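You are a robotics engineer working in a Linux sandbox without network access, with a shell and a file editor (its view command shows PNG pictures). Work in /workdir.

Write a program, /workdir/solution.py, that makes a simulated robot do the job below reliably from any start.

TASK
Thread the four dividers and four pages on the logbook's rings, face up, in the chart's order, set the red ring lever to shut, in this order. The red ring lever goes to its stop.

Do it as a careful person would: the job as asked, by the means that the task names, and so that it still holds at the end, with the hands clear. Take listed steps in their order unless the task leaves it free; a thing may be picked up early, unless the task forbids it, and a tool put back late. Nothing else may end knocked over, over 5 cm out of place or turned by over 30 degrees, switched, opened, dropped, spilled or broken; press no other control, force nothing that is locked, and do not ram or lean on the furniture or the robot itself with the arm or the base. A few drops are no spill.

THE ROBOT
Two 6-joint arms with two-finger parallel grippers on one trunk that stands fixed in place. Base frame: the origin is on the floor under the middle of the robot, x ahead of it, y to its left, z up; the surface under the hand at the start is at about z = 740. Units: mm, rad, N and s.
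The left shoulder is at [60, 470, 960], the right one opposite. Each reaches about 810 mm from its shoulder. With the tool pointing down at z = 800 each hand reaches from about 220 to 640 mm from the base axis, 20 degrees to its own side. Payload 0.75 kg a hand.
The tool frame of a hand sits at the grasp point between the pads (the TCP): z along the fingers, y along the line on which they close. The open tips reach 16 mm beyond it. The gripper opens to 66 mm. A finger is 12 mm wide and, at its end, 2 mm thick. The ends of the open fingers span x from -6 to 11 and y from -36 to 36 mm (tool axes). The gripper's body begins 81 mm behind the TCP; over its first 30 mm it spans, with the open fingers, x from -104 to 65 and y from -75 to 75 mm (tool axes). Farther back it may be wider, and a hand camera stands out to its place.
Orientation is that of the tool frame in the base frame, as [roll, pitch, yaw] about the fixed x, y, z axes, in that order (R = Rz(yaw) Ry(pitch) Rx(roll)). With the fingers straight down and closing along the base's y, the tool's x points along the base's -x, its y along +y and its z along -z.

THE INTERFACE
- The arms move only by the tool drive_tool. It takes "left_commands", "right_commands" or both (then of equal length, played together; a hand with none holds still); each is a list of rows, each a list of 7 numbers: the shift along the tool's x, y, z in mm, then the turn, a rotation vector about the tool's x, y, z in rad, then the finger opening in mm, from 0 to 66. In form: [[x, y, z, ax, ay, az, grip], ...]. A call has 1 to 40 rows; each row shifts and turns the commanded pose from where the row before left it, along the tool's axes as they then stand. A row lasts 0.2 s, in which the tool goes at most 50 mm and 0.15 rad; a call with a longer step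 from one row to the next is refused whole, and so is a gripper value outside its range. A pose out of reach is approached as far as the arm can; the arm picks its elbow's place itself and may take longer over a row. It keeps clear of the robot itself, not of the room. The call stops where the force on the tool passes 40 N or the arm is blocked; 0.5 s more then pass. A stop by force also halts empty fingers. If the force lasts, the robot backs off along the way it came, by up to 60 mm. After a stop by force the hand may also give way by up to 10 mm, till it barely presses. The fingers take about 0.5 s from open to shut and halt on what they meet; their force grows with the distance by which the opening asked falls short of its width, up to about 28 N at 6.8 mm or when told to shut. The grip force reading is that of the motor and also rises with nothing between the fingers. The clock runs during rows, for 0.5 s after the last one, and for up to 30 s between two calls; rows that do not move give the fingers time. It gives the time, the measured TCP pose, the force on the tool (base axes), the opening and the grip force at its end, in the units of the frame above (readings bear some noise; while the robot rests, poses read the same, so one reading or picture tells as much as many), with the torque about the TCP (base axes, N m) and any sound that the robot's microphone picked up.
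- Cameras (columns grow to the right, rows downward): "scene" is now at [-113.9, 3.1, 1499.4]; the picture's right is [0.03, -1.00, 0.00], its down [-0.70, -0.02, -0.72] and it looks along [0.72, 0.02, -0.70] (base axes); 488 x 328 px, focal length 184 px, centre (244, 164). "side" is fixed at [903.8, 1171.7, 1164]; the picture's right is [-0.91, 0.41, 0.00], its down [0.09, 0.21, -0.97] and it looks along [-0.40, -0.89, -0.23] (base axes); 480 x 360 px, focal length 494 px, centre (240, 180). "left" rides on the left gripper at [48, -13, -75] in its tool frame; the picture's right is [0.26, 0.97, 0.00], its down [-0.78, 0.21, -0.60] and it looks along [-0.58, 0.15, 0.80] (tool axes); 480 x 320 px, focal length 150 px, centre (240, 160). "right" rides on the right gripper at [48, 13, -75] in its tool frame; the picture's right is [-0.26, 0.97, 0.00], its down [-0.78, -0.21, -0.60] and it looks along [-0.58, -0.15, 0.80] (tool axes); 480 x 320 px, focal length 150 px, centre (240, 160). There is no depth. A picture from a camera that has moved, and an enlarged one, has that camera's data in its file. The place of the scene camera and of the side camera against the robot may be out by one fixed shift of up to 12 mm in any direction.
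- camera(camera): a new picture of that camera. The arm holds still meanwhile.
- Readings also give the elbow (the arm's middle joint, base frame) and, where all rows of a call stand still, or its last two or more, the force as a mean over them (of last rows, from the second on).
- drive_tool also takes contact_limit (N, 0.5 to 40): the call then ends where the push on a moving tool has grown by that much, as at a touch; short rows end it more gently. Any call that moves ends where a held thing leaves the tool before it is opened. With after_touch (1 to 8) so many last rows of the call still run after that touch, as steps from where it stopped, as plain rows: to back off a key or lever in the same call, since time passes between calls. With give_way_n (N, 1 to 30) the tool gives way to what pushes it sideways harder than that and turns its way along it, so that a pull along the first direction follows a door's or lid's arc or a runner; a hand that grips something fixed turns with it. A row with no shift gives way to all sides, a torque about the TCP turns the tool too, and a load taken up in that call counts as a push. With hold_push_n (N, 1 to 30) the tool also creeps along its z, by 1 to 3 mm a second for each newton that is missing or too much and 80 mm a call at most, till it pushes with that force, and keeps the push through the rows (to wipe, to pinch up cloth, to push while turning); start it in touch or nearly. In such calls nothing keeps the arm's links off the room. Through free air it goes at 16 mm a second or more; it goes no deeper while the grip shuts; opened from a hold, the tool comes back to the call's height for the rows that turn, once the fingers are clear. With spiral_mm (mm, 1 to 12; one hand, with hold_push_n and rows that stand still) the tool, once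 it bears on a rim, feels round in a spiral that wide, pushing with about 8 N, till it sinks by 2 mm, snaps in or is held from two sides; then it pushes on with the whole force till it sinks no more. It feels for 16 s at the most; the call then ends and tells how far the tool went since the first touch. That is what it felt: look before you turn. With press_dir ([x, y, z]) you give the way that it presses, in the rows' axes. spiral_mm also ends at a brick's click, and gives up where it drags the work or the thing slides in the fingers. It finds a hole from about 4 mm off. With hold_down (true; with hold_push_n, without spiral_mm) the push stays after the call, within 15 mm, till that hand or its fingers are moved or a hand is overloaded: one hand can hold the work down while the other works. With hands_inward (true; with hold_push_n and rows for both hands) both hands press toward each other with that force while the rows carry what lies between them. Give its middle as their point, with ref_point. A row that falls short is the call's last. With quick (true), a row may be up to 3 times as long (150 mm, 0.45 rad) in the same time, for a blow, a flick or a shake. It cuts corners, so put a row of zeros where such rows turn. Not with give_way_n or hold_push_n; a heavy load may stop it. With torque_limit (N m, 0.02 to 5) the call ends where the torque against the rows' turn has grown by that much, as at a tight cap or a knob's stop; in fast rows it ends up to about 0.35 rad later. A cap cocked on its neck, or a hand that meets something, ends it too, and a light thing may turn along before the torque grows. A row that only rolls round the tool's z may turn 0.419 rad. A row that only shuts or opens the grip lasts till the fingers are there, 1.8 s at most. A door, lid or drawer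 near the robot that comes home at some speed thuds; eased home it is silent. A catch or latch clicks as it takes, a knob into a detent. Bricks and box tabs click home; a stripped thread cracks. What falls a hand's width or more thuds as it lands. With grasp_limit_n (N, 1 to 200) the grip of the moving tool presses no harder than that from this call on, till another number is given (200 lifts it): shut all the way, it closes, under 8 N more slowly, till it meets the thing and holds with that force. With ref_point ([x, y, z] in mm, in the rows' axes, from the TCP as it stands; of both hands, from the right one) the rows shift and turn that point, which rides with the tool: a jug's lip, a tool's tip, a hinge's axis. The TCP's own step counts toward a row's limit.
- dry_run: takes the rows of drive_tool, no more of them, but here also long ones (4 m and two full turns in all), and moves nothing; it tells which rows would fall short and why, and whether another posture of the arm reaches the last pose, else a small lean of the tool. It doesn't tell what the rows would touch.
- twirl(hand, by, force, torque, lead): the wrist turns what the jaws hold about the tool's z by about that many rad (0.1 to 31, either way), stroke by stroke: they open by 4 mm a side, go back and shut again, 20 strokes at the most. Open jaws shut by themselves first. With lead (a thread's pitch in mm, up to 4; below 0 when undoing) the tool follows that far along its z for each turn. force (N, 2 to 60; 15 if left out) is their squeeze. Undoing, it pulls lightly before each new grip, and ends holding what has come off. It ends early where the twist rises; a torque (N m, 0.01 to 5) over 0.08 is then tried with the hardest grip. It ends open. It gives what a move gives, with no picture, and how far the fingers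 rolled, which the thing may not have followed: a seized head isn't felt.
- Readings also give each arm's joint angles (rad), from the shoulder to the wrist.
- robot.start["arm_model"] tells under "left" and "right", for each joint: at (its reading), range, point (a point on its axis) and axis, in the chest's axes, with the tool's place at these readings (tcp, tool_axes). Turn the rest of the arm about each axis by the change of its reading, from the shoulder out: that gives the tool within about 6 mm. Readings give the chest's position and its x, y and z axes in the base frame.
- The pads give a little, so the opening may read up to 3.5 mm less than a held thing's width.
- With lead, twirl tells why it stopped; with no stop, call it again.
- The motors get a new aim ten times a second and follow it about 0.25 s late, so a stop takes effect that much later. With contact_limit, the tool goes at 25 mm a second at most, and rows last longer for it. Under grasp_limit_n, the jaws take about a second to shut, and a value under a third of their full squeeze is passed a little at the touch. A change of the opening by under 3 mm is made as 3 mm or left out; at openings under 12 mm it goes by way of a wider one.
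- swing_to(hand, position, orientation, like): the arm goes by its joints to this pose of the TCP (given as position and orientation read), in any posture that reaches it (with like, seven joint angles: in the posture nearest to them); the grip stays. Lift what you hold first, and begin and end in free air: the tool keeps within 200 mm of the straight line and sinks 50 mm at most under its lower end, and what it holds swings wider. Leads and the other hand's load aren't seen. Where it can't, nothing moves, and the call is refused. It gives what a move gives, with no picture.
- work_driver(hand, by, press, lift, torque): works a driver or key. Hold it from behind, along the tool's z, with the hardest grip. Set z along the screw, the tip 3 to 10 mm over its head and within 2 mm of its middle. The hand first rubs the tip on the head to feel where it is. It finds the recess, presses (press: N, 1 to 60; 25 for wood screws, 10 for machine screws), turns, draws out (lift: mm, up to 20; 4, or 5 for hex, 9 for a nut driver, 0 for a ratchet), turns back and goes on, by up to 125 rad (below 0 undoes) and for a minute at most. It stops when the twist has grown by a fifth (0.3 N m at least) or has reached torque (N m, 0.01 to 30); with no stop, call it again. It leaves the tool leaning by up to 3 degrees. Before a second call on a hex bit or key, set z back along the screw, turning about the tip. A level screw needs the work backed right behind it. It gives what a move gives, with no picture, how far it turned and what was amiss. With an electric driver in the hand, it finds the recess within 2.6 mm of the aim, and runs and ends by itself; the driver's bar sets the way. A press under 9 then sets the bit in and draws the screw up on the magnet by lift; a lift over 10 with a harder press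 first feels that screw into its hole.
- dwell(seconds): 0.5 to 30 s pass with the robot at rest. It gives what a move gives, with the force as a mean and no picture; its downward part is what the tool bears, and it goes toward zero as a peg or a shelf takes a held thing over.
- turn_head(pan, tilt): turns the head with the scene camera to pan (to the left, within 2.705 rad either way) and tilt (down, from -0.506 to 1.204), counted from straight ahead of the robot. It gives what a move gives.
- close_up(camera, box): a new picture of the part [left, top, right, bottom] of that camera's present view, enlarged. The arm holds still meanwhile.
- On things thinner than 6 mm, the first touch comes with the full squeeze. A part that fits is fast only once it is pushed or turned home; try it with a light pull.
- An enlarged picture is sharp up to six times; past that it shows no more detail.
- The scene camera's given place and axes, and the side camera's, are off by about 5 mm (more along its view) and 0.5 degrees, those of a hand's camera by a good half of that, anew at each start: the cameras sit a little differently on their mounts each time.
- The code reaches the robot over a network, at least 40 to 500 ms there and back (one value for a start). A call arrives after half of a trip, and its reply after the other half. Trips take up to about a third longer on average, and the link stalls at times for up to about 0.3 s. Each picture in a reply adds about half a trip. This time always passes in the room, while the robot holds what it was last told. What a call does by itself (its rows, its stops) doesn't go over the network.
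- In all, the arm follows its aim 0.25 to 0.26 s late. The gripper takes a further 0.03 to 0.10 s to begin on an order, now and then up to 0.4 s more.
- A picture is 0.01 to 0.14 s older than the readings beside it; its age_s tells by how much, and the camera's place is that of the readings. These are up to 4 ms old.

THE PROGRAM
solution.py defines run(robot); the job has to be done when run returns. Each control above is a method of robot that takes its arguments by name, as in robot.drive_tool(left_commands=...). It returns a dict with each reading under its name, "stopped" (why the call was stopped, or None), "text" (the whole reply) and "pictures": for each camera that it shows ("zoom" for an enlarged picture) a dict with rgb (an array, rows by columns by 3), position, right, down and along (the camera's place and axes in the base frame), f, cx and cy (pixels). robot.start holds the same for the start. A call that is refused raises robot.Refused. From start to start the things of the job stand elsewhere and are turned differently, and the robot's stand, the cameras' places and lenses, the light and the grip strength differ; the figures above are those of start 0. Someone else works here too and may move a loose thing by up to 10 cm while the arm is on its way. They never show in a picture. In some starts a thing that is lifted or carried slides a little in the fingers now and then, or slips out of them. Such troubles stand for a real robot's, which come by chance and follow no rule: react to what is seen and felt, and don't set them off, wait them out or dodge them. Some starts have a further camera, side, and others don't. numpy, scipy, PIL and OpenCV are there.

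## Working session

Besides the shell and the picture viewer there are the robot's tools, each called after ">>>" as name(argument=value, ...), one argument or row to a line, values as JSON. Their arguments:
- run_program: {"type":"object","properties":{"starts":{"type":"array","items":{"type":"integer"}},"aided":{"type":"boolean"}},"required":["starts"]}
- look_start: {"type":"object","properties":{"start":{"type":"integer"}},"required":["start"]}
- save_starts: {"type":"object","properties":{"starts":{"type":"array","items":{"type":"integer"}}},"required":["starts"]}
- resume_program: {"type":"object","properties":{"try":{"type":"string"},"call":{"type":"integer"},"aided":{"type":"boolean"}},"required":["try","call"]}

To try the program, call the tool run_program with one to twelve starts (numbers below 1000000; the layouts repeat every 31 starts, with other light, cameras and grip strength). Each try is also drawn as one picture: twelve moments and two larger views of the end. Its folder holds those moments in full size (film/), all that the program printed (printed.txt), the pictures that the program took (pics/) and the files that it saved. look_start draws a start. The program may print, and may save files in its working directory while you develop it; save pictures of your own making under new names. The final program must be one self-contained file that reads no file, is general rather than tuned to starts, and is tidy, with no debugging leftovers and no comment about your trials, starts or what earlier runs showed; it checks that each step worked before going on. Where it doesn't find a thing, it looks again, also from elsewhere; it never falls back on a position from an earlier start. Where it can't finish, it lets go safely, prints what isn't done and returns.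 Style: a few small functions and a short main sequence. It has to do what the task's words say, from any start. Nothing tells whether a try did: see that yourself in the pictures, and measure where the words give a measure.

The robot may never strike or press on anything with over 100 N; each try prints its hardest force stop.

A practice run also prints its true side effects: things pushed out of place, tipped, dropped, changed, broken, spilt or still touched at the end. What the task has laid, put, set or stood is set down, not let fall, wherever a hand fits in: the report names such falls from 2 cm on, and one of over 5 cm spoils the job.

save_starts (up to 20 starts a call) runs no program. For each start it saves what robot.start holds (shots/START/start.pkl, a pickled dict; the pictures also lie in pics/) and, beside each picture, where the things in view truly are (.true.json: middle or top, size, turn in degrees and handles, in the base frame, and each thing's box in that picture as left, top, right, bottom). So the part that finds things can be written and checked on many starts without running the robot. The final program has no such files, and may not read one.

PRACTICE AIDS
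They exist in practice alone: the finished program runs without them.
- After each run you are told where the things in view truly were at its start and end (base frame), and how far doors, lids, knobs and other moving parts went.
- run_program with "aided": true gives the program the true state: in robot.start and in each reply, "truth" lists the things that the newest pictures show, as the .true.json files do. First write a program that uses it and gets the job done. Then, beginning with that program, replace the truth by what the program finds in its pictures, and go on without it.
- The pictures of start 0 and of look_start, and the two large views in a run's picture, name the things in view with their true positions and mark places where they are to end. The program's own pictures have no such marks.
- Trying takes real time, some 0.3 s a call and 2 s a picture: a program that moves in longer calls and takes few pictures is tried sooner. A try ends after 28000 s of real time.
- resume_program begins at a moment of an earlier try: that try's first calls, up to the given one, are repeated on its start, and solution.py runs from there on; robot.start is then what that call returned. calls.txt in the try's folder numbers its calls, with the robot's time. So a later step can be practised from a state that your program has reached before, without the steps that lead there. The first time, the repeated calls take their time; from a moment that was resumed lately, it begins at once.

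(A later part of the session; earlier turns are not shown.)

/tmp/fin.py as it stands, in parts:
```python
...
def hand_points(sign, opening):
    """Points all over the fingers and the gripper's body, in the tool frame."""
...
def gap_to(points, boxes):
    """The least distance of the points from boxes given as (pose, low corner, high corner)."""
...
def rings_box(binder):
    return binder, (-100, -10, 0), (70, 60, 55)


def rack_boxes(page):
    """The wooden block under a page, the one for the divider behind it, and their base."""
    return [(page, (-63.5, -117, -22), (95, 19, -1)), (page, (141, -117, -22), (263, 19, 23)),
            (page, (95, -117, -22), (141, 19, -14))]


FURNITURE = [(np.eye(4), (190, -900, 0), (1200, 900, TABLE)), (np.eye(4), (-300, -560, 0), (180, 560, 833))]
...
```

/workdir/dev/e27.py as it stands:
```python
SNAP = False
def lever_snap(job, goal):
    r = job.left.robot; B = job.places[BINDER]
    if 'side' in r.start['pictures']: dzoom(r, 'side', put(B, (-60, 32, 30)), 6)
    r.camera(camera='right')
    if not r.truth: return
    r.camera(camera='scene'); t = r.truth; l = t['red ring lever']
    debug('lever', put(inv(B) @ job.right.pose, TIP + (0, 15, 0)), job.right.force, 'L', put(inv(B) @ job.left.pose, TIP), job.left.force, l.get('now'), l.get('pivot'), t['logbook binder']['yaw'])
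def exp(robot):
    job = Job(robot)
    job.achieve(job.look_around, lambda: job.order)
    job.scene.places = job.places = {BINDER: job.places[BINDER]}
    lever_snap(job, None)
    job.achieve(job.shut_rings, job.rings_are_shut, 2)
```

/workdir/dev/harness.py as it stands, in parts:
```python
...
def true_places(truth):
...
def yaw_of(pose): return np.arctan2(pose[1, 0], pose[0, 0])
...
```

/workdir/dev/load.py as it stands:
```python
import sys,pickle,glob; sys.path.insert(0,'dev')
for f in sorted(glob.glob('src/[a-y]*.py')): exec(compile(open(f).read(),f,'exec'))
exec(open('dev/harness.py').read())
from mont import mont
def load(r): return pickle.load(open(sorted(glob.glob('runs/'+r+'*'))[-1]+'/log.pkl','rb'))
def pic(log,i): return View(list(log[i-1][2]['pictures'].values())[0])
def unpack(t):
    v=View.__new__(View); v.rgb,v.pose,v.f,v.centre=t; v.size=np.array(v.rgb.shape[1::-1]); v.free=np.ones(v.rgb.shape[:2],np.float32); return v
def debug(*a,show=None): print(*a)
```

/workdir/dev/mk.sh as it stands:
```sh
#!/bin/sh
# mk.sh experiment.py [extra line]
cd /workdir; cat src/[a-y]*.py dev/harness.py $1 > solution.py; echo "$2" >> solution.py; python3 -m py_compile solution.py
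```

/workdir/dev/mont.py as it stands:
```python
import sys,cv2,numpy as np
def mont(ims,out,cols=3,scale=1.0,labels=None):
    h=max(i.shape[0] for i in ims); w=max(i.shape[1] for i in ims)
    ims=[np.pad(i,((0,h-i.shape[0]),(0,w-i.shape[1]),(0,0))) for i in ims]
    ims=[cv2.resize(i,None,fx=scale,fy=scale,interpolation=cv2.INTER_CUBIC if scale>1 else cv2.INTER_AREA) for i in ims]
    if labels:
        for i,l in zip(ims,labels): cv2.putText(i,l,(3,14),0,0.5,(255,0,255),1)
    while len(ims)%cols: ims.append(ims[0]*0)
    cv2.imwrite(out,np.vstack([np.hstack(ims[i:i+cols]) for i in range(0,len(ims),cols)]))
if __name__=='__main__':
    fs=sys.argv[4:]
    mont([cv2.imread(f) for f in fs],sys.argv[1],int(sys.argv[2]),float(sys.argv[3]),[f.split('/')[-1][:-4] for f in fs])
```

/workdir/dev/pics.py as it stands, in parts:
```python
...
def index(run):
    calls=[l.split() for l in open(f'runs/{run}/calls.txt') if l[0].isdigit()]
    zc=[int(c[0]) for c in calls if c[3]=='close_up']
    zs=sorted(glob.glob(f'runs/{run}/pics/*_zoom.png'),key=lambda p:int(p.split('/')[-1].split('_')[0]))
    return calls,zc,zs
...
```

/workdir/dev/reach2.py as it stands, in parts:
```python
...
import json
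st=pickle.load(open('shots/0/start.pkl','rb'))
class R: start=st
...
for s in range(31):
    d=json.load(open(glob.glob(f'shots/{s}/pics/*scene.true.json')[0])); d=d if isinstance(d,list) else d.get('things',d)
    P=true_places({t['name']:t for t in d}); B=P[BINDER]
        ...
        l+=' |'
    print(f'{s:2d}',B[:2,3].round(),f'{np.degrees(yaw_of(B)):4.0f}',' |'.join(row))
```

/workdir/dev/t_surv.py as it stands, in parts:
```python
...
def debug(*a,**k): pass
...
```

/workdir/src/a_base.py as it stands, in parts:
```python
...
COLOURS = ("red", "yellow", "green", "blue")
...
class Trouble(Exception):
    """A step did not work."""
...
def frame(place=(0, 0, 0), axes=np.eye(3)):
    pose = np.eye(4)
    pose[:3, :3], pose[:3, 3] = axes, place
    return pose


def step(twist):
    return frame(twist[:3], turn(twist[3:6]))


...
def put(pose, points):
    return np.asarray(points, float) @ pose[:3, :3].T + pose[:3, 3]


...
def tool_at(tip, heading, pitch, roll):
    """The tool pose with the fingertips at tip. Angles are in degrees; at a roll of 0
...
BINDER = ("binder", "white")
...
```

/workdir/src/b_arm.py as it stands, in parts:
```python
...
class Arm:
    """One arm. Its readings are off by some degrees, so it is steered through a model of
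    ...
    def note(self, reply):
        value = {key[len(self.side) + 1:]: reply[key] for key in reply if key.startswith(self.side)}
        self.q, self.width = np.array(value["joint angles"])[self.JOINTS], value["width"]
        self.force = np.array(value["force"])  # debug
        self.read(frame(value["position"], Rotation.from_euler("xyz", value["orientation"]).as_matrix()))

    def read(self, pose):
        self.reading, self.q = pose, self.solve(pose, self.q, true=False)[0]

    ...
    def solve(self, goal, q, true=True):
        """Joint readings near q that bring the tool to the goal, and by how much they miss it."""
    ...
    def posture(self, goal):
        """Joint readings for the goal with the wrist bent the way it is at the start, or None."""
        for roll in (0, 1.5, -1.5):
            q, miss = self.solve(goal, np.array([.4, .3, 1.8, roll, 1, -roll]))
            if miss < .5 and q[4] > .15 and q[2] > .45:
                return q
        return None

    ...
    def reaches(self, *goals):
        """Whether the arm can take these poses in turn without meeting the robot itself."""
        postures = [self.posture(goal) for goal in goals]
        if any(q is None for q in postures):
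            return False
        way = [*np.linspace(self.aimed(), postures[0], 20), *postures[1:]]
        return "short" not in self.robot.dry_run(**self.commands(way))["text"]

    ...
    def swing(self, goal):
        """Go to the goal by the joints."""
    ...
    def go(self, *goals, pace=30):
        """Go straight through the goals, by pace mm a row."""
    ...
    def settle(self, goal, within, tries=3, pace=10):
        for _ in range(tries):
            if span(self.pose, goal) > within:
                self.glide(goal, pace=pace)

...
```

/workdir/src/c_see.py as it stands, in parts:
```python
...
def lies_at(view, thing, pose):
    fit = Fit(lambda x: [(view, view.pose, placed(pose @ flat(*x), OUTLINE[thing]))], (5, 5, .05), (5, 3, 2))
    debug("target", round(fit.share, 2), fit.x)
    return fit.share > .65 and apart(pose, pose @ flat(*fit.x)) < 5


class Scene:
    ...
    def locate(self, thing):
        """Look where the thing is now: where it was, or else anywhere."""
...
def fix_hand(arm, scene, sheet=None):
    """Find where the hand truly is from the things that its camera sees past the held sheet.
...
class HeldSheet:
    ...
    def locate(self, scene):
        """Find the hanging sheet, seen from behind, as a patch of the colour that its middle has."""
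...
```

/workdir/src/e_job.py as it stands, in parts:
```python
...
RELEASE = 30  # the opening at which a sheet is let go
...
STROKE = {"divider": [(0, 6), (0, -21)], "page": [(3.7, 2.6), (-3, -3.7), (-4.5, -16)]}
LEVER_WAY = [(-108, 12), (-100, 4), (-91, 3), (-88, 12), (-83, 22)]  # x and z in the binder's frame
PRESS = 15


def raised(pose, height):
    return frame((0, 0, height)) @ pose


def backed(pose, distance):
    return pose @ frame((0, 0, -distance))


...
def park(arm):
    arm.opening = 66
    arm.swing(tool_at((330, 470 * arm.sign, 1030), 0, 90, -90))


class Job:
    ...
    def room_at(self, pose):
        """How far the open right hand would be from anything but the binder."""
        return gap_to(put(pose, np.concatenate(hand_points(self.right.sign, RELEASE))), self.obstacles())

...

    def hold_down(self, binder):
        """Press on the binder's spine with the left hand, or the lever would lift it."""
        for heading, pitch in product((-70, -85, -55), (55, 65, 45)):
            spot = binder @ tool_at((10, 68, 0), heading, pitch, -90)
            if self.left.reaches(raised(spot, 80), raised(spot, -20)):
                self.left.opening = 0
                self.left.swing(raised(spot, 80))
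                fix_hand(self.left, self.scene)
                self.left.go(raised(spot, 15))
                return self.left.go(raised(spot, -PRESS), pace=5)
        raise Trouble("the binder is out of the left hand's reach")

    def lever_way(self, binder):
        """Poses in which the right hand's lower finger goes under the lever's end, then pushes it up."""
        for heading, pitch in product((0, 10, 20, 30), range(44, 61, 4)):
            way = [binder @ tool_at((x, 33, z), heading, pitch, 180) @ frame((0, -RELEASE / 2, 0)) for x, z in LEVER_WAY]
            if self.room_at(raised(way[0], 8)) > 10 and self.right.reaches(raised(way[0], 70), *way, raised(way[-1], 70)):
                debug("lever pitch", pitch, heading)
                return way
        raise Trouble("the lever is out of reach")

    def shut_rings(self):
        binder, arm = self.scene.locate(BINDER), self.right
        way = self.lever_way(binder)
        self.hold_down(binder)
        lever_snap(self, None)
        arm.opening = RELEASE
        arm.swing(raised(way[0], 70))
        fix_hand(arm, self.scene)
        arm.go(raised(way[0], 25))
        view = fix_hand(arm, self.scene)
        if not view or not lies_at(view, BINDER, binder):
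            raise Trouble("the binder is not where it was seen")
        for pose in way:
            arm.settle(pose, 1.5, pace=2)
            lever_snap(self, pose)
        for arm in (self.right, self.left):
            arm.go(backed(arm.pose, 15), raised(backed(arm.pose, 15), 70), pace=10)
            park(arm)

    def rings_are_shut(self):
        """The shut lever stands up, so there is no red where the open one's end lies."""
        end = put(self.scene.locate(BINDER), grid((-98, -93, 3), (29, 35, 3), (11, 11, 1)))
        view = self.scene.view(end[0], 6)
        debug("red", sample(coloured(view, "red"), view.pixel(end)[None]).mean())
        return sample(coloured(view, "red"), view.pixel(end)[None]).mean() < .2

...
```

```bash
cd /workdir && tail -22 runs/068_start26/dbg.txt; sed -n 30,70p runs/068_start26/calls.txt | cut -c1-220
```

```text
29 fix left [-3.2 -2.4  4.7  0.1  0.   0.6] 0.3 147 152
34 lever [ -48.6 -445.1  284.3] [4.7 0.8 1.5] L [14.2 62.9  3.3] [-5.6  4.1  8.7] 45.0 [461.0, 13.0, 746.0] -107.0
36 fix right [ 5.8  0.8 -5.7  0.2  0.1 -2.1] 0.8 130 154
38 fix right [-0.2  0.9  0.7  0.1  0.  -0. ] 0.4 141 147
38 target 0.96 [-0. -0.  0.]
38 TROUBLE a way is out of the right arm's reach
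46 check ('binder', 'white') 0.97 [-4.9 -0.6  0.6]
47 red 1.0
48 check ('binder', 'white') 0.95 [-0. -0. -0.]
49 lever pitch 44 10
52 fix left [-0.4 -0.3 -0.2  0.1 -0.1  0. ] 0.2 161 164
57 lever [ -49.9 -445.7  283.4] [ 3.9 -0.7  1.5] L [13.9 66.7  2.7] [-8.3  7.4 18.2] 45.0 [462.0, 7.0, 746.0] -107.0
59 fix right [-6.8  3.9 -6.5  0.2 -0.4 -0.3] 2.4 150 171
61 fix right [-0.4  0.7 -0.2 -0.   0.2 -0. ] 0.8 168 185
61 target 0.91 [ 0. -0.  0.]
67 lever [-107.5   28.9    1.9] [ 1.7  3.5 -1.3] L [13.9 66.7  2.7] [-8.3  7.4 18.2] 45.0 [463.0, 6.0, 746.0] -107.0
73 lever [-99.8  31.   -0.2] [1.4 7.7 1.6] L [13.9 66.7  2.7] [-8.3  7.4 18.2] 45.0 [463.0, 6.0, 746.0] -107.0
79 lever [-95.6  33.3   0. ] [-2.4  2.8  1.7] L [13.9 66.7  2.7] [-8.3  7.4 18.2] 45.0 [463.0, 5.0, 746.0] -107.0
85 lever [-88.7  31.5   7.4] [-3.  -4.4 -0.8] L [13.9 66.7  2.7] [-8.3  7.4 18.2] 40.1 [465.0, 3.0, 746.0] -106.0
91 lever [-82.9  29.6  14.8] [ 0.2  0.7 -2. ] L [13.9 66.7  2.7] [-8.3  7.4 18.2] -0.0 [465.0, 3.0, 746.0] -106.0
96 check ('binder', 'white') 0.95 [1.6 1.5 1.4]
97 red 0.0
30 32.4 s drive_tool
31 34.3 s drive_tool
32 34.6 s close_up
33 34.9 s camera
34 35.2 s camera
35 39.6 s drive_tool
36 39.9 s camera
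37 41.4 s drive_tool
38 41.6 s camera
39 44.1 s drive_tool
40 47.9 s drive_tool
41 51.6 s drive_tool
42 52.5 s swing_to
43 55.5 s drive_tool
44 59.7 s drive_tool
45 60.6 s swing_to
46 60.8 s close_up
47 61.3 s close_up
48 61.6 s close_up
49 62.7 s dry_run
50 62.9 s dry_run
51 66.7 s drive_tool
52 66.9 s camera
53 68.6 s drive_tool
54 70.5 s drive_tool
55 70.8 s close_up
56 71.1 s camera
57 71.4 s camera
58 76.1 s drive_tool
59 76.3 s camera
60 77.8 s drive_tool
61 78.0 s camera
62 82.0 s drive_tool
63 84.7 s drive_tool
64 87.2 s drive_tool
65 87.4 s close_up
66 87.8 s camera
67 88.1 s camera
68 90.5 s drive_tool
69 92.5 s drive_tool
70 94.4 s drive_tool
```

```bash
cd /workdir && cat > dev/t1.py <<'E'
exec(open('dev/load.py').read())
np.set_printoptions(precision=3, suppress=True, linewidth=200)
for name in ('068_start26','068_start0'):
    st,log=load(name)
    class R: start=st
    a=Arm(R,'right')
    aim=a.aim
    for i,(n,k,r) in enumerate(log,1):
        if n=='swing_to' and k['hand']=='right':
            aim=frame(k['position'],Rotation.from_euler('xyz',k['orientation']).as_matrix())
        if n=='drive_tool' and 'right_commands' in k:
            for row in k['right_commands']: aim=aim@step(np.array(row[:6]))
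            a.note(r); qa=a.solve(aim,a.q,true=False)[0]
            if i>30: print(i,a.q,'aim-q',qa-a.q, (aim[:3,3]-a.reading[:3,3]).round(1))
    print(a.limits)
E
OPENBLAS_NUM_THREADS=1 python3 dev/t1.py
```

```text
35 [ 1.133  1.043  0.704 -0.672  1.356  0.009] aim-q [ 0.002  0.001  0.009 -0.005 -0.009  0.005] [-0.4  0.4 -2.7]
37 [ 1.132  1.155  0.648 -0.68   1.314  0.065] aim-q [-0.004 -0.001  0.011 -0.002 -0.017  0.016] [ 2.1 -0.4 -2.7]
43 [ 1.174  1.098  0.26  -0.664  1.687 -0.177] aim-q [-0.001 -0.027  0.063  0.004 -0.025  0.019] [-0.2 -0.9 -2.6]
44 [-0.002 -0.249  1.869  0.016  1.515  0.017] aim-q [ 0.004 -0.02   0.01  -0.009 -0.004  0.015] [-3.2 -0.6  2.7]
58 [ 1.167  0.955  0.988 -0.853  1.141  0.106] aim-q [ 0.002 -0.008 -0.012 -0.012 -0.009  0.006] [ 2.2  6.2 10. ]
60 [ 1.156  1.014  1.021 -0.897  1.061  0.19 ] aim-q [-0.003  0.001 -0.015 -0.004  0.004 -0.002] [3.6 1.4 4.3]
62 [ 1.151  1.079  1.007 -0.919  1.033  0.225] aim-q [ 0.    -0.024 -0.006 -0.004 -0.001  0.001] [ 2.8  6.1 16.4]
63 [ 1.151  1.078  1.    -0.916  1.034  0.22 ] aim-q [ 0.001 -0.027 -0.001 -0.007 -0.002  0.006] [ 2.6  5.5 17.1]
64 [ 1.151  1.077  1.007 -0.927  1.033  0.233] aim-q [ 0.001 -0.03  -0.007  0.003 -0.001 -0.006] [ 2.4  7.4 19.9]
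68 [ 1.143  1.089  0.988 -0.926  1.018  0.219] aim-q [-0.006 -0.024 -0.002 -0.002  0.001  0.004] [ 5.3  2.4 15.4]
69 [ 1.136  1.088  0.99  -0.924  1.018  0.221] aim-q [-0.    -0.024 -0.004 -0.004  0.001  0.003] [ 3.1  4.9 16.3]
70 [ 1.137  1.087  0.994 -0.931  1.018  0.228] aim-q [-0.001 -0.024 -0.008  0.003  0.002 -0.004] [ 2.9  5.3 16.5]
74 [ 1.128  1.093  0.977 -0.921  1.011  0.211] aim-q [-0.008 -0.023 -0.003 -0.007  0.001 -0.001] [ 7.1  1.6 15.8]
75 [ 1.128  1.091  0.983 -0.925  1.007  0.216] aim-q [-0.01  -0.021 -0.01  -0.004  0.006 -0.006] [ 8.1  1.3 16.5]
76 [ 1.127  1.092  0.978 -0.92   1.01   0.21 ] aim-q [-0.011 -0.023 -0.004 -0.01   0.002  0.   ] [ 8.7  0.8 16.5]
80 [ 1.123  1.08   0.997 -0.914  1.01   0.2  ] aim-q [-0.014 -0.029 -0.02  -0.012  0.008 -0.006] [12.7  3.4 25.3]
81 [ 1.104  1.08   0.986 -0.917  1.019  0.191] aim-q [ 0.004 -0.028 -0.013 -0.008  0.     0.001] [ 3.2  9.3 22.1]
82 [ 1.116  1.079  0.98  -0.917  1.017  0.19 ] aim-q [-0.005 -0.028 -0.009 -0.009  0.002  0.003] [ 6.8  4.3 20.5]
86 [ 1.1    1.073  0.983 -0.917  1.023  0.174] aim-q [ 0.002 -0.039 -0.011 -0.002  0.001 -0.002] [ 3.8  9.6 27.5]
87 [ 1.108  1.067  0.985 -0.919  1.018  0.181] aim-q [-0.004 -0.033 -0.014  0.001  0.005 -0.01 ] [ 6.1  5.9 24.5]
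88 [ 1.106  1.064  0.984 -0.912  1.021  0.168] aim-q [-0.002 -0.03  -0.014 -0.005  0.002  0.001] [ 5.8  6.8 23.3]
92 [ 1.123  0.953  1.031 -0.858  1.111  0.071] aim-q [ 0.001 -0.047 -0.019  0.001  0.005 -0.005] [ 3.8  8.8 33.7]
93 [ 0.003 -0.24   1.91  -0.01   1.486  0.054] aim-q [-0.005 -0.03   0.007  0.007  0.005  0.002] [-4.9  0.1  6.3]
[[-3.024 -1.785  0.065 -3.024 -1.803 -3.024]
 [ 3.024  1.192  3.077  3.024  2.169  3.024]]
35 [ 1.234  0.609  1.627 -1.038  0.919  0.342] aim-q [-0.     0.002  0.003 -0.003 -0.014  0.004] [-0.7  1.5 -2.1]
37 [ 1.235  0.699  1.631 -1.097  0.877  0.414] aim-q [-0.003  0.006  0.006  0.004 -0.009 -0.005] [-0.7 -2.5 -5.6]
39 [ 1.227  0.755  1.636 -1.136  0.842  0.465] aim-q [ 0.003 -0.008  0.002  0.005 -0.007  0.   ] [-1.8  2.4  2.7]
40 [ 1.229  0.755  1.641 -1.136  0.835  0.466] aim-q [ 0.002 -0.008 -0.003  0.007 -0.001 -0.001] [-0.7  2.4  4.2]
44 [ 1.211  0.779  1.619 -1.144  0.824  0.465] aim-q [ 0.003 -0.008  0.001  0.003 -0.003  0.002] [-1.4  2.3  3.2]
48 [ 1.194  0.788  1.607 -1.152  0.813  0.453] aim-q [ 0.003 -0.007 -0.003  0.009 -0.    -0.001] [-1.1  2.8  3.8]
52 [ 1.19   0.784  1.601 -1.132  0.818  0.426] aim-q [ 0.001 -0.022  0.001  0.004  0.    -0.001] [ 0.8  3.5 10.8]
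53 [ 1.19   0.78   1.602 -1.131  0.824  0.428] aim-q [ 0.001 -0.022 -0.     0.003 -0.005 -0.003] [ 0.7  4.6 10.7]
54 [ 1.19   0.777  1.604 -1.141  0.818  0.433] aim-q [ 0.001 -0.022 -0.002  0.013  0.001 -0.009] [-0.   3.6 10.4]
58 [ 1.18   0.753  1.596 -1.125  0.826  0.393] aim-q [ 0.001 -0.016  0.     0.014 -0.003 -0.005] [-1.1  2.4  6.5]
62 [ 1.2    0.607  1.617 -1.002  0.923  0.221] aim-q [ 0.001 -0.033 -0.007  0.006 -0.003 -0.008] [ 1.   5.8 17.9]
63 [ 0.    -0.271  1.931  0.024  1.509 -0.036] aim-q [ 0.003 -0.013 -0.003 -0.01   0.009  0.005] [-2.1 -1.2  4.6]
[[-3.024 -1.785  0.065 -3.024 -1.803 -3.024]
 [ 3.024  1.192  3.077  3.024  2.169  3.024]]
```

```bash
cd /workdir && cat > dev/reach3.py <<'E'
exec(open('dev/load.py').read())
import json
st=pickle.load(open('shots/0/start.pkl','rb'))
class R: start=st
right,left=Arm(R,'right'),Arm(R,'left')
print('headings 0 10 20 30 ; pitches 44 52 60 68: elbow/room')
for s in range(31):
    d=json.load(open(glob.glob(f'shots/{s}/pics/*scene.true.json')[0])); d=d if isinstance(d,list) else d.get('things',d)
    P=true_places({t['name']:t for t in d}); B=P[BINDER]
    boxes=[b for c in COLOURS if ('page',c) in P for b in rack_boxes(P['page',c])]+FURNITURE
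    row=[]
    for h in (0,10,20,30):
        cell=''
        for p in (36,44,52,60):
            way=[B @ tool_at((x, 33, z), h, p, 180) @ frame((0, -RELEASE / 2, 0)) for x, z in LEVER_WAY]
            qs=[right.posture(T) for T in way+[raised(way[-1],70)]]
            room=gap_to(put(raised(way[0],8),np.concatenate(hand_points(-1,30))),boxes)
            cell+=f' {min(q[2] for q in qs):.1f}'+('*' if room>10 else ' ') if all(q is not None for q in qs) else '  -  '
        row.append(cell)
    l=''
    for h in (-70,):
        for p in (55,65,75):
            T=B@tool_at((10,68,0),h,p,-90)
            qs=[left.posture(raised(T,z)) for z in (-20,0,80)]
            l+=f' {min(q[2] for q in qs):.1f}' if all(q is not None for q in qs) else '  - '
    print(f'{s:2d}',B[:2,3].round(),f'{np.degrees(yaw_of(B)):4.0f}','|'.join(row),'L',l)
E
OPENBLAS_NUM_THREADS=1 python3 dev/reach3.py
```

```text
headings 0 10 20 30 ; pitches 44 52 60 68: elbow/room
 0 [457. -76.]    0  1.6* 1.6* 1.5* 1.5*| 1.7* 1.7* 1.6* 1.5*| 1.9* 1.8* 1.7* 1.6*| 1.9* 1.9* 1.8* 1.7* L  1.3 1.1 0.7
 1 [462. -41.]   -7  1.2* 1.2* 1.2* 1.1*| 1.4* 1.4* 1.3* 1.2*| 1.6* 1.5* 1.4* 1.3*| 1.7* 1.6* 1.5* 1.4* L  1.3 1.1 0.9
 2 [461. -36.]   -4  1.3* 1.3* 1.2* 1.2*| 1.5* 1.4* 1.4* 1.3*| 1.6* 1.5* 1.5* 1.3*| 1.7* 1.6* 1.5* 1.4* L  1.4 1.2 1.0
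 3 [509. -32.]    2  1.3* 1.3* 1.2* 1.1*| 1.5* 1.4* 1.3* 1.2*| 1.6* 1.5* 1.4* 1.3*| 1.7* 1.6* 1.5* 1.3* L  1.2 1.0 0.7
 4 [445. -40.]  -10  1.2* 1.2* 1.2* 1.1*| 1.4* 1.3* 1.3* 1.2*| 1.5* 1.5* 1.4* 1.3*| 1.6* 1.6* 1.5* 1.4* L  1.3 1.2 0.9
 5 [454. -31.]   -7  1.2* 1.2* 1.1* 1.1*| 1.4* 1.3* 1.3* 1.2*| 1.5* 1.5* 1.4* 1.3*| 1.6* 1.6* 1.5* 1.4* L  1.4 1.2 1.0
 6 [443. -34.]  -11  1.1* 1.1* 1.1* 1.0*| 1.3* 1.3* 1.2* 1.2*| 1.5* 1.4* 1.3* 1.3*| 1.6* 1.5* 1.4* 1.3* L  1.4 1.2 1.0
 7 [476. -51.]   -5  1.3* 1.3* 1.3* 1.2*| 1.5* 1.5* 1.4* 1.3*| 1.6* 1.6* 1.5* 1.4*| 1.7* 1.7* 1.6* 1.4* L  1.2 1.0 0.7
 8 [477. -43.]    6  1.6* 1.5* 1.4* 1.4*| 1.7* 1.6* 1.5* 1.4*| 1.8* 1.7* 1.6* 1.5*| 1.9* 1.8* 1.7* 1.5* L  1.4 1.2 0.9
 9 [448. -55.]   -3  1.5* 1.4* 1.4* 1.3*| 1.6* 1.6* 1.5* 1.4*| 1.7* 1.7* 1.6* 1.5*| 1.8  1.8* 1.7* 1.5* L  1.4 1.2 0.9
10 [ 419. -150.]   -1  2.0  2.0  1.9  1.9*| 2.1  2.1  2.0  1.9*| 2.2  2.1  2.1  2.0*| 2.3  2.2  2.1* 2.0* L  1.1 0.8  - 
11 [460. -31.]   -5  1.2* 1.2* 1.2* 1.1*| 1.4* 1.4* 1.3* 1.2*| 1.6* 1.5* 1.4* 1.3*| 1.7* 1.6* 1.5* 1.4* L  1.4 1.2 1.0
12 [517. -43.]    0  1.3* 1.3* 1.2* 1.1*| 1.5* 1.4* 1.3* 1.2*| 1.6* 1.5* 1.4* 1.3*| 1.7* 1.6* 1.5* 1.3* L  1.1 0.9  - 
13 [ 484. -103.]    1  1.7* 1.7* 1.6* 1.5*| 1.8* 1.8* 1.7* 1.6*| 1.9* 1.9* 1.8* 1.7*| 2.0* 1.9* 1.8* 1.7* L  1.0 0.7  - 
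14 [464. -39.]  -10  1.1* 1.1* 1.1* 1.0*| 1.3* 1.3* 1.2* 1.1*| 1.5* 1.4* 1.4* 1.2*| 1.6* 1.5* 1.4* 1.3* L  1.3 1.1 0.8
15 [457. -92.]   -3  1.6* 1.6* 1.6* 1.5*| 1.8* 1.7* 1.7* 1.6*| 1.9* 1.8* 1.7* 1.6*| 2.0* 1.9* 1.8* 1.7* L  1.2 0.9  - 
16 [515. -31.]    1  1.3* 1.2* 1.2* 1.0*| 1.4* 1.4* 1.3* 1.2*| 1.6* 1.5* 1.4* 1.2*| 1.6* 1.6* 1.4* 1.3* L  1.2 1.0 0.6
17 [439. -79.]    2  1.7* 1.7* 1.6* 1.6*| 1.8* 1.8* 1.7* 1.6*| 1.9  1.9* 1.8* 1.7*| 2.0  1.9* 1.8* 1.7* L  1.4 1.2 0.9
18 [497. -39.]   11  1.6* 1.5* 1.5* 1.4*| 1.7* 1.6* 1.5* 1.4*| 1.8* 1.7* 1.6* 1.5*| 1.8* 1.8* 1.6* 1.5* L  1.4 1.2 0.9
19 [497. -35.]   -9  1.1* 1.0* 1.0* 0.9*| 1.3* 1.2* 1.1* 1.0*| 1.4* 1.4* 1.3* 1.1*| 1.5* 1.5* 1.4* 1.2* L  1.1 0.9  - 
20 [ 441. -152.]   -4  1.9* 1.9* 1.8* 1.8*| 2.0* 2.0* 1.9* 1.8*| 2.1* 2.1* 2.0* 1.9*| 2.2  2.1* 2.0* 1.9* L  0.9  -   - 
21 [421. -86.]    9  1.9  1.9  1.8  1.7*| 2.0  2.0  1.9  1.8*| 2.1  2.0  1.9* 1.8*| 2.2  2.1  2.0* 1.9* L  1.5 1.3 1.0
22 [506. -31.]    5  1.4* 1.4* 1.3* 1.2*| 1.5* 1.5* 1.4* 1.3*| 1.7* 1.6* 1.5* 1.3*| 1.7* 1.6* 1.5* 1.4* L  1.3 1.1 0.8
23 [490. -56.]   -2  1.4* 1.4* 1.3* 1.2*| 1.6* 1.5* 1.4* 1.3*| 1.7* 1.6* 1.5* 1.4*| 1.8* 1.7* 1.6* 1.5* L  1.2 1.0  - 
24 [442. -37.]   15  1.8  1.7* 1.6* 1.6*| 1.9  1.8* 1.7* 1.6*| 1.9  1.9* 1.8* 1.7*| 2.0  1.9  1.8* 1.7* L   -  1.4 1.2
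25 [448. -40.]    5  1.6* 1.5* 1.5* 1.4*| 1.7* 1.7* 1.6* 1.5*| 1.8  1.7* 1.6* 1.5*| 1.9  1.8* 1.7* 1.6* L  1.5 1.3 1.1
26 [519. -38.]  -17   -    -    -    -  | 1.0* 0.9* 0.8* 0.7*| 1.2* 1.1* 1.0* 0.9*| 1.3* 1.3* 1.1* 1.0* L   -   -   - 
27 [439. -95.]   -5  1.6* 1.6* 1.6* 1.5*| 1.8* 1.7* 1.7* 1.6*| 1.9* 1.8* 1.8* 1.7*| 2.0  1.9* 1.8* 1.7* L  1.2 1.0 0.6
28 [449. -29.]    5  1.5* 1.5* 1.4* 1.3*| 1.6* 1.6* 1.5* 1.4*| 1.8  1.7* 1.6* 1.5*| 1.8  1.8* 1.7* 1.5* L  1.5 1.4 1.2
29 [ 428. -148.]   -3  1.9  1.9* 1.9* 1.8*| 2.0  2.0* 1.9* 1.9*| 2.1  2.1* 2.0* 1.9*| 2.2  2.2* 2.1* 2.0* L  1.0  -   - 
30 [443. -43.]   -3  1.4* 1.4* 1.3* 1.3*| 1.6* 1.5* 1.5* 1.4*| 1.7* 1.6* 1.5* 1.4*| 1.8  1.7* 1.6* 1.5* L  1.4 1.3 1.0
```

```bash
cd /workdir && cat > dev/reach4.py <<'E'
exec(open('dev/load.py').read())
import json
st=pickle.load(open('shots/0/start.pkl','rb'))
class R: start=st
right,left=Arm(R,'right'),Arm(R,'left')
print('headings -85 -70 -55 -40; pitches 45 55 65: elbow')
for s in range(31):
    d=json.load(open(glob.glob(f'shots/{s}/pics/*scene.true.json')[0])); d=d if isinstance(d,list) else d.get('things',d)
    P=true_places({t['name']:t for t in d}); B=P[BINDER]
    boxes=[b for c in COLOURS if ('page',c) in P for b in rack_boxes(P['page',c])]+[rings_box(B)]
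    row=[]; rooms=[]
    for h in (-85,-70,-55,-40):
        cell=''
        for p in (45,55,65):
            T=B@tool_at((10,68,0),h,p,-90)
            qs=[left.posture(raised(T,z)) for z in (-20,0,80)]
            cell+=f' {min(q[2] for q in qs):.1f}' if all(q is not None for q in qs) else '  - '
            rooms.append(gap_to(put(T,hand_points(1,0)[1]),boxes))
        row.append(cell)
    print(f'{s:2d}',B[:2,3].round(),f'{np.degrees(yaw_of(B)):4.0f}',' |'.join(row), round(min(rooms)))
for h in (-85,-70,-55,-40):
  for p in (45,55,65):
    L=put(tool_at((10,68,0),h,p,-90),np.concatenate(hand_points(1,0)))
    out=[]
    for hh,pp in ((10,44),(10,60),(10,68),(20,52),(0,60),(30,68)):
        Rr=np.concatenate([put(raised(tool_at((x,33,z),hh,pp,180)@frame((0,-15,0)),u),np.concatenate(hand_points(-1,30))) for (x,z),u in ((LEVER_WAY[0],70),(LEVER_WAY[-1],0),(LEVER_WAY[-1],70))])
        from scipy.spatial import cKDTree
        out.append(round(cKDTree(L).query(Rr)[0].min()))
    print(h,p,out)
E
OPENBLAS_NUM_THREADS=1 python3 dev/reach4.py
```

```text
headings -85 -70 -55 -40; pitches 45 55 65: elbow
 0 [457. -76.]    0  1.3 1.2 1.0 | 1.4 1.3 1.1 |  -  1.3 1.1 | 1.5 1.3 1.1 2
 1 [462. -41.]   -7  1.2 1.2 1.0 | 1.4 1.3 1.1 | 1.5 1.4 1.2 |  -  1.4 1.2 2
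 2 [461. -36.]   -4  1.3 1.2 1.1 | 1.5 1.4 1.2 | 1.6 1.4 1.3 |  -  1.5 1.3 2
 3 [509. -32.]    2  1.2 1.1 0.9 | 1.4 1.2 1.0 | 1.5 1.3 1.1 |  -  1.3 1.1 2
 4 [445. -40.]  -10  1.3 1.2 1.1 | 1.5 1.3 1.2 | 1.6 1.4 1.3 |  -  1.5 1.3 2
 5 [454. -31.]   -7  1.3 1.2 1.1 | 1.5 1.4 1.2 | 1.6 1.5 1.3 |  -  1.5 1.3 2
 6 [443. -34.]  -11  1.3 1.2 1.1 | 1.5 1.4 1.2 | 1.6 1.5 1.3 |  -  1.5 1.3 2
 7 [476. -51.]   -5  1.2 1.1 0.9 | 1.4 1.2 1.0 | 1.5 1.3 1.1 |  -  1.3 1.1 2
 8 [477. -43.]    6  1.4 1.3 1.1 | 1.5 1.4 1.2 |  -  1.4 1.2 | 1.5 1.4 1.2 2
 9 [448. -55.]   -3  1.3 1.2 1.1 | 1.5 1.4 1.2 | 1.6 1.4 1.2 |  -  1.4 1.2 2
10 [ 419. -150.]   -1  1.1 0.9  -  | 1.2 1.1 0.8 |  -  1.1 0.8 | 1.2 1.0 0.7 2
11 [460. -31.]   -5  1.3 1.2 1.1 | 1.5 1.4 1.2 | 1.6 1.5 1.3 |  -  1.5 1.3 2
12 [517. -43.]    0  1.1 1.0 0.7 | 1.3 1.1 0.9 | 1.4 1.2 1.0 |  -  1.2 1.0 2
13 [ 484. -103.]    1  1.0 0.9  -  | 1.2 1.0 0.7 |  -  1.1 0.8 | 1.2 1.1 0.8 2
14 [464. -39.]  -10  1.2 1.1 0.9 | 1.4 1.3 1.1 | 1.5 1.4 1.2 |  -  1.4 1.2 2
15 [457. -92.]   -3  1.2 1.0 0.8 | 1.3 1.2 0.9 |  -  1.2 1.0 |  -  1.2 1.0 2
16 [515. -31.]    1  1.2 1.0 0.8 | 1.3 1.2 1.0 | 1.4 1.3 1.0 |  -  1.3 1.1 2
17 [439. -79.]    2  1.4 1.3 1.1 | 1.5 1.4 1.2 |  -  1.4 1.2 | 1.5 1.4 1.2 2
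18 [497. -39.]   11  1.4 1.3 1.1 | 1.5 1.4 1.2 |  -  1.4 1.2 | 1.5 1.4 1.2 2
19 [497. -35.]   -9  1.0 0.9 0.7 | 1.2 1.1 0.9 | 1.4 1.2 1.0 |  -  1.3 1.1 2
20 [ 441. -152.]   -4  0.9  -   -  | 1.1 0.9  -  | 1.1 0.9  -  | 1.1 0.9  -  2
21 [421. -86.]    9  1.5 1.4 1.2 |  -  1.5 1.3 |  -  1.5 1.3 | 1.5 1.4 1.2 2
22 [506. -31.]    5  1.3 1.2 1.0 | 1.4 1.3 1.1 |  -  1.4 1.1 |  -  1.3 1.1 2
23 [490. -56.]   -2  1.1 1.0 0.8 | 1.3 1.2 1.0 | 1.4 1.3 1.0 |  -  1.3 1.0 2
24 [442. -37.]   15  1.7 1.6 1.4 |  -   -  1.4 | 1.7 1.6 1.4 | 1.7 1.5 1.4 2
25 [448. -40.]    5  1.5 1.4 1.3 | 1.6 1.5 1.3 |  -  1.5 1.4 | 1.6 1.5 1.3 2
26 [519. -38.]  -17   -   -   -  | 0.9  -   -  | 1.1 1.0  -  | 1.2 1.1 0.8 2
27 [439. -95.]   -5  1.2 1.1 0.9 | 1.3 1.2 1.0 |  -  1.3 1.0 |  -  1.3 1.1 2
28 [449. -29.]    5  1.6 1.5 1.3 | 1.7 1.5 1.4 |  -   -  1.4 | 1.7 1.6 1.4 2
29 [ 428. -148.]   -3  1.0 0.8  -  | 1.2 1.0  -  |  -  1.0 0.7 | 1.2 1.0 0.7 2
30 [443. -43.]   -3  1.4 1.3 1.2 | 1.6 1.4 1.3 | 1.6 1.5 1.3 |  -  1.5 1.3 2
-85 45 [58, 46, 29, 54, 42, 35]
-85 55 [43, 34, 26, 39, 36, 24]
-85 65 [30, 17, 14, 25, 19, 10]
-70 45 [35, 30, 25, 32, 30, 23]
-70 55 [23, 14, 12, 18, 15, 6]
-70 65 [19, 2, 3, 14, 1, 3]
-55 45 [12, 8, 8, 10, 8, 4]
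-55 55 [10, 1, 1, 5, 2, 2]
-55 65 [5, 2, 1, 1, 2, 1]
-40 45 [2, 1, 2, 0, 2, 1]
-40 55 [1, 1, 1, 2, 1, 2]
-40 65 [1, 1, 1, 2, 1, 1]
```

```bash
cd /workdir && cat > dev/reach5.py <<'E'
exec(open('dev/load.py').read())
from scipy.spatial import cKDTree
for x0 in (10,25):
 for roll in (-90,180):
  for h,p in ((-85,55),(-85,45),(-75,45),(-65,45),(-55,45)):
    T=tool_at((x0,66,0),h,p,roll)
    L=put(T,np.concatenate(hand_points(1,0)))
    out=[]
    for hh,pp in ((10,44),(20,44),(10,60),(10,68),(20,52),(0,60)):
        ps=[tool_at((x,33,z),hh,pp,180)@frame((0,-15,0)) for (x,z) in LEVER_WAY]
        d=[]
        for P in (raised(ps[0],70),ps[-1],backed(ps[-1],40),raised(backed(ps[-1],40),60)):
            d.append(round(cKDTree(L).query(put(P,np.concatenate(hand_points(-1,30))))[0].min()))
        out.append(d)
    print(x0,roll,h,p,out, 'low',put(T,hand_points(1,0)[1])[:,2].min().round())
E
OPENBLAS_NUM_THREADS=1 python3 dev/reach5.py
```

```text
10 -90 -85 55 [[57, 42, 60, 73], [54, 44, 64, 74], [53, 32, 48, 66], [50, 26, 40, 55], [52, 37, 56, 71], [56, 34, 48, 65]] low 41.0
10 -90 -85 45 [[73, 56, 74, 87], [70, 58, 77, 88], [69, 45, 64, 69], [58, 29, 43, 58], [67, 52, 71, 80], [73, 42, 62, 67]] low 22.0
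10 -90 -75 45 [[58, 41, 58, 76], [55, 42, 61, 77], [54, 36, 50, 69], [52, 26, 40, 57], [52, 37, 55, 75], [58, 36, 50, 66]] low 22.0
10 -90 -65 45 [[43, 26, 43, 62], [41, 27, 46, 65], [39, 21, 35, 60], [37, 19, 33, 52], [38, 22, 40, 63], [43, 21, 35, 57]] low 22.0
10 -90 -55 45 [[30, 10, 29, 49], [28, 12, 31, 52], [25, 6, 20, 47], [23, 6, 18, 46], [25, 8, 25, 50], [29, 6, 20, 44]] low 22.0
10 180 -85 55 [[63, 48, 68, 80], [61, 51, 70, 81], [58, 35, 54, 73], [56, 31, 47, 68], [58, 43, 63, 77], [62, 37, 53, 73]] low 36.0
10 180 -85 45 [[77, 61, 80, 94], [75, 62, 82, 96], [73, 51, 68, 82], [70, 43, 63, 75], [72, 56, 76, 89], [77, 53, 68, 81]] low 15.0
10 180 -75 45 [[64, 47, 66, 83], [62, 49, 68, 84], [60, 39, 55, 78], [57, 36, 50, 72], [59, 43, 62, 81], [64, 41, 55, 78]] low 15.0
10 180 -65 45 [[52, 34, 53, 71], [50, 35, 55, 73], [46, 26, 42, 67], [44, 23, 38, 65], [46, 29, 48, 70], [50, 28, 42, 67]] low 15.0
10 180 -55 45 [[40, 21, 40, 59], [38, 22, 42, 60], [34, 13, 29, 55], [31, 11, 25, 54], [35, 16, 36, 57], [38, 15, 29, 55]] low 15.0
25 -90 -85 55 [[64, 50, 69, 79], [62, 52, 72, 80], [59, 36, 54, 72], [56, 30, 47, 68], [59, 44, 64, 76], [62, 37, 53, 72]] low 41.0
25 -90 -85 45 [[78, 62, 81, 94], [76, 64, 83, 95], [73, 51, 69, 83], [71, 43, 57, 73], [73, 57, 77, 91], [77, 53, 68, 81]] low 22.0
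25 -90 -75 45 [[63, 46, 65, 81], [61, 48, 68, 82], [58, 36, 53, 75], [55, 33, 48, 71], [57, 41, 61, 78], [62, 38, 53, 75]] low 22.0
25 -90 -65 45 [[48, 31, 51, 68], [47, 33, 53, 69], [43, 21, 38, 62], [41, 19, 33, 60], [43, 26, 46, 65], [46, 24, 38, 63]] low 22.0
25 -90 -55 45 [[36, 19, 38, 53], [34, 21, 40, 55], [30, 7, 24, 49], [27, 5, 18, 47], [30, 14, 33, 51], [33, 9, 24, 50]] low 22.0
25 180 -85 55 [[72, 58, 78, 88], [71, 60, 80, 89], [67, 43, 63, 79], [64, 35, 54, 74], [68, 53, 72, 84], [69, 43, 61, 79]] low 36.0
25 180 -85 45 [[85, 68, 88, 101], [83, 70, 90, 102], [79, 56, 75, 93], [77, 50, 68, 88], [80, 63, 83, 97], [83, 57, 74, 93]] low 15.0
25 180 -75 45 [[71, 55, 74, 89], [70, 56, 76, 90], [66, 42, 62, 82], [64, 37, 55, 78], [66, 50, 70, 86], [69, 44, 61, 82]] low 15.0
25 180 -65 45 [[59, 42, 62, 77], [58, 43, 63, 78], [53, 29, 48, 70], [51, 24, 42, 66], [54, 37, 57, 74], [56, 31, 48, 71]] low 15.0
25 180 -55 45 [[48, 31, 51, 64], [46, 32, 52, 66], [42, 17, 37, 58], [39, 11, 29, 54], [43, 26, 45, 61], [45, 18, 36, 58]] low 15.0
```

```bash
cd /workdir && python3 - <<'E'
import re
s=open('src/e_job.py').read()
a=s.index('    def hold_down(self, binder):'); b=s.index('    def rings_are_shut(self):')
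new='''    def hold_down(self, binder):
        """Press on the binder's spine with the left hand, or the lever would lift it."""
        for heading, pitch in ((-85, 55), (-80, 45), (-70, 45), (-60, 45)):
            above, *way = [binder @ tool_at(tip, heading, pitch, -90) for tip in SPINE_WAY]
            if self.left.reaches(above, *way, frame((20, -20, 0)) @ way[-1]):
                debug("spine", heading, pitch)
                self.left.opening = 0
                self.left.swing(above)
                fix_hand(self.left, self.scene)
                return self.left.go(*way, pace=6)
        raise Trouble("the binder is out of the left hand's reach")

    def lever_way(self, binder):
        """Poses in which the right hand's lower finger goes under the lever's end, then pushes it up."""
        for heading, pitch in product((10, 20, 30), range(44, 69, 4)):
            way = [binder @ tool_at(tip, heading, pitch, 180) @ frame((0, -RELEASE / 2, 0)) for tip in LEVER_WAY]
            if self.room_at(raised(way[0], 8)) > 10 and self.right.reaches(*way, frame((20, 20, 0)) @ way[-1]):
                debug("lever pitch", pitch, heading)
                return way
        raise Trouble("the lever is out of reach")

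    def shut_rings(self):
        """Push the lever up to its stop with one hand while the other holds the binder."""
        binder, arm = self.scene.locate(BINDER), self.right
        way = self.lever_way(binder)
        self.hold_down(binder)
        lever_snap(self, None)
        arm.opening = RELEASE
        arm.swing(raised(way[0], 70))
        fix_hand(arm, self.scene)
        arm.go(raised(way[0], 25))
        view = fix_hand(arm, self.scene)
        if not view or not lies_at(view, BINDER, binder):
            raise Trouble("the binder is not where it was seen")
        for pose in way:
            arm.settle(pose, 1.5, pace=2)
            lever_snap(self, pose)
        for arm in (self.right, self.left):
            arm.go(backed(arm.pose, 35), raised(backed(arm.pose, 35), 60), pace=10)
            park(arm)

'''
s=s[:a]+new+s[b:]
s=s.replace('''LEVER_WAY = [(-108, 12), (-100, 4), (-91, 3), (-88, 12), (-83, 22)]  # x and z in the binder's frame
PRESS = 15
''','''# Ways of a fingertip in the binder's frame. Aimed under the spine, the soft arm presses on it lightly.
SPINE_WAY = [(20, 66, 80), (20, 66, 2), (20, 70, -13)]
LEVER_WAY = [(-108, 33, 12), (-100, 33, 4), (-91, 33, 3), (-88, 33, 12), (-83, 33, 22)]
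''')
open('src/e_job.py','w').write(s)
E
sh dev/mk.sh dev/e27.py
```

```text
(no output)
```

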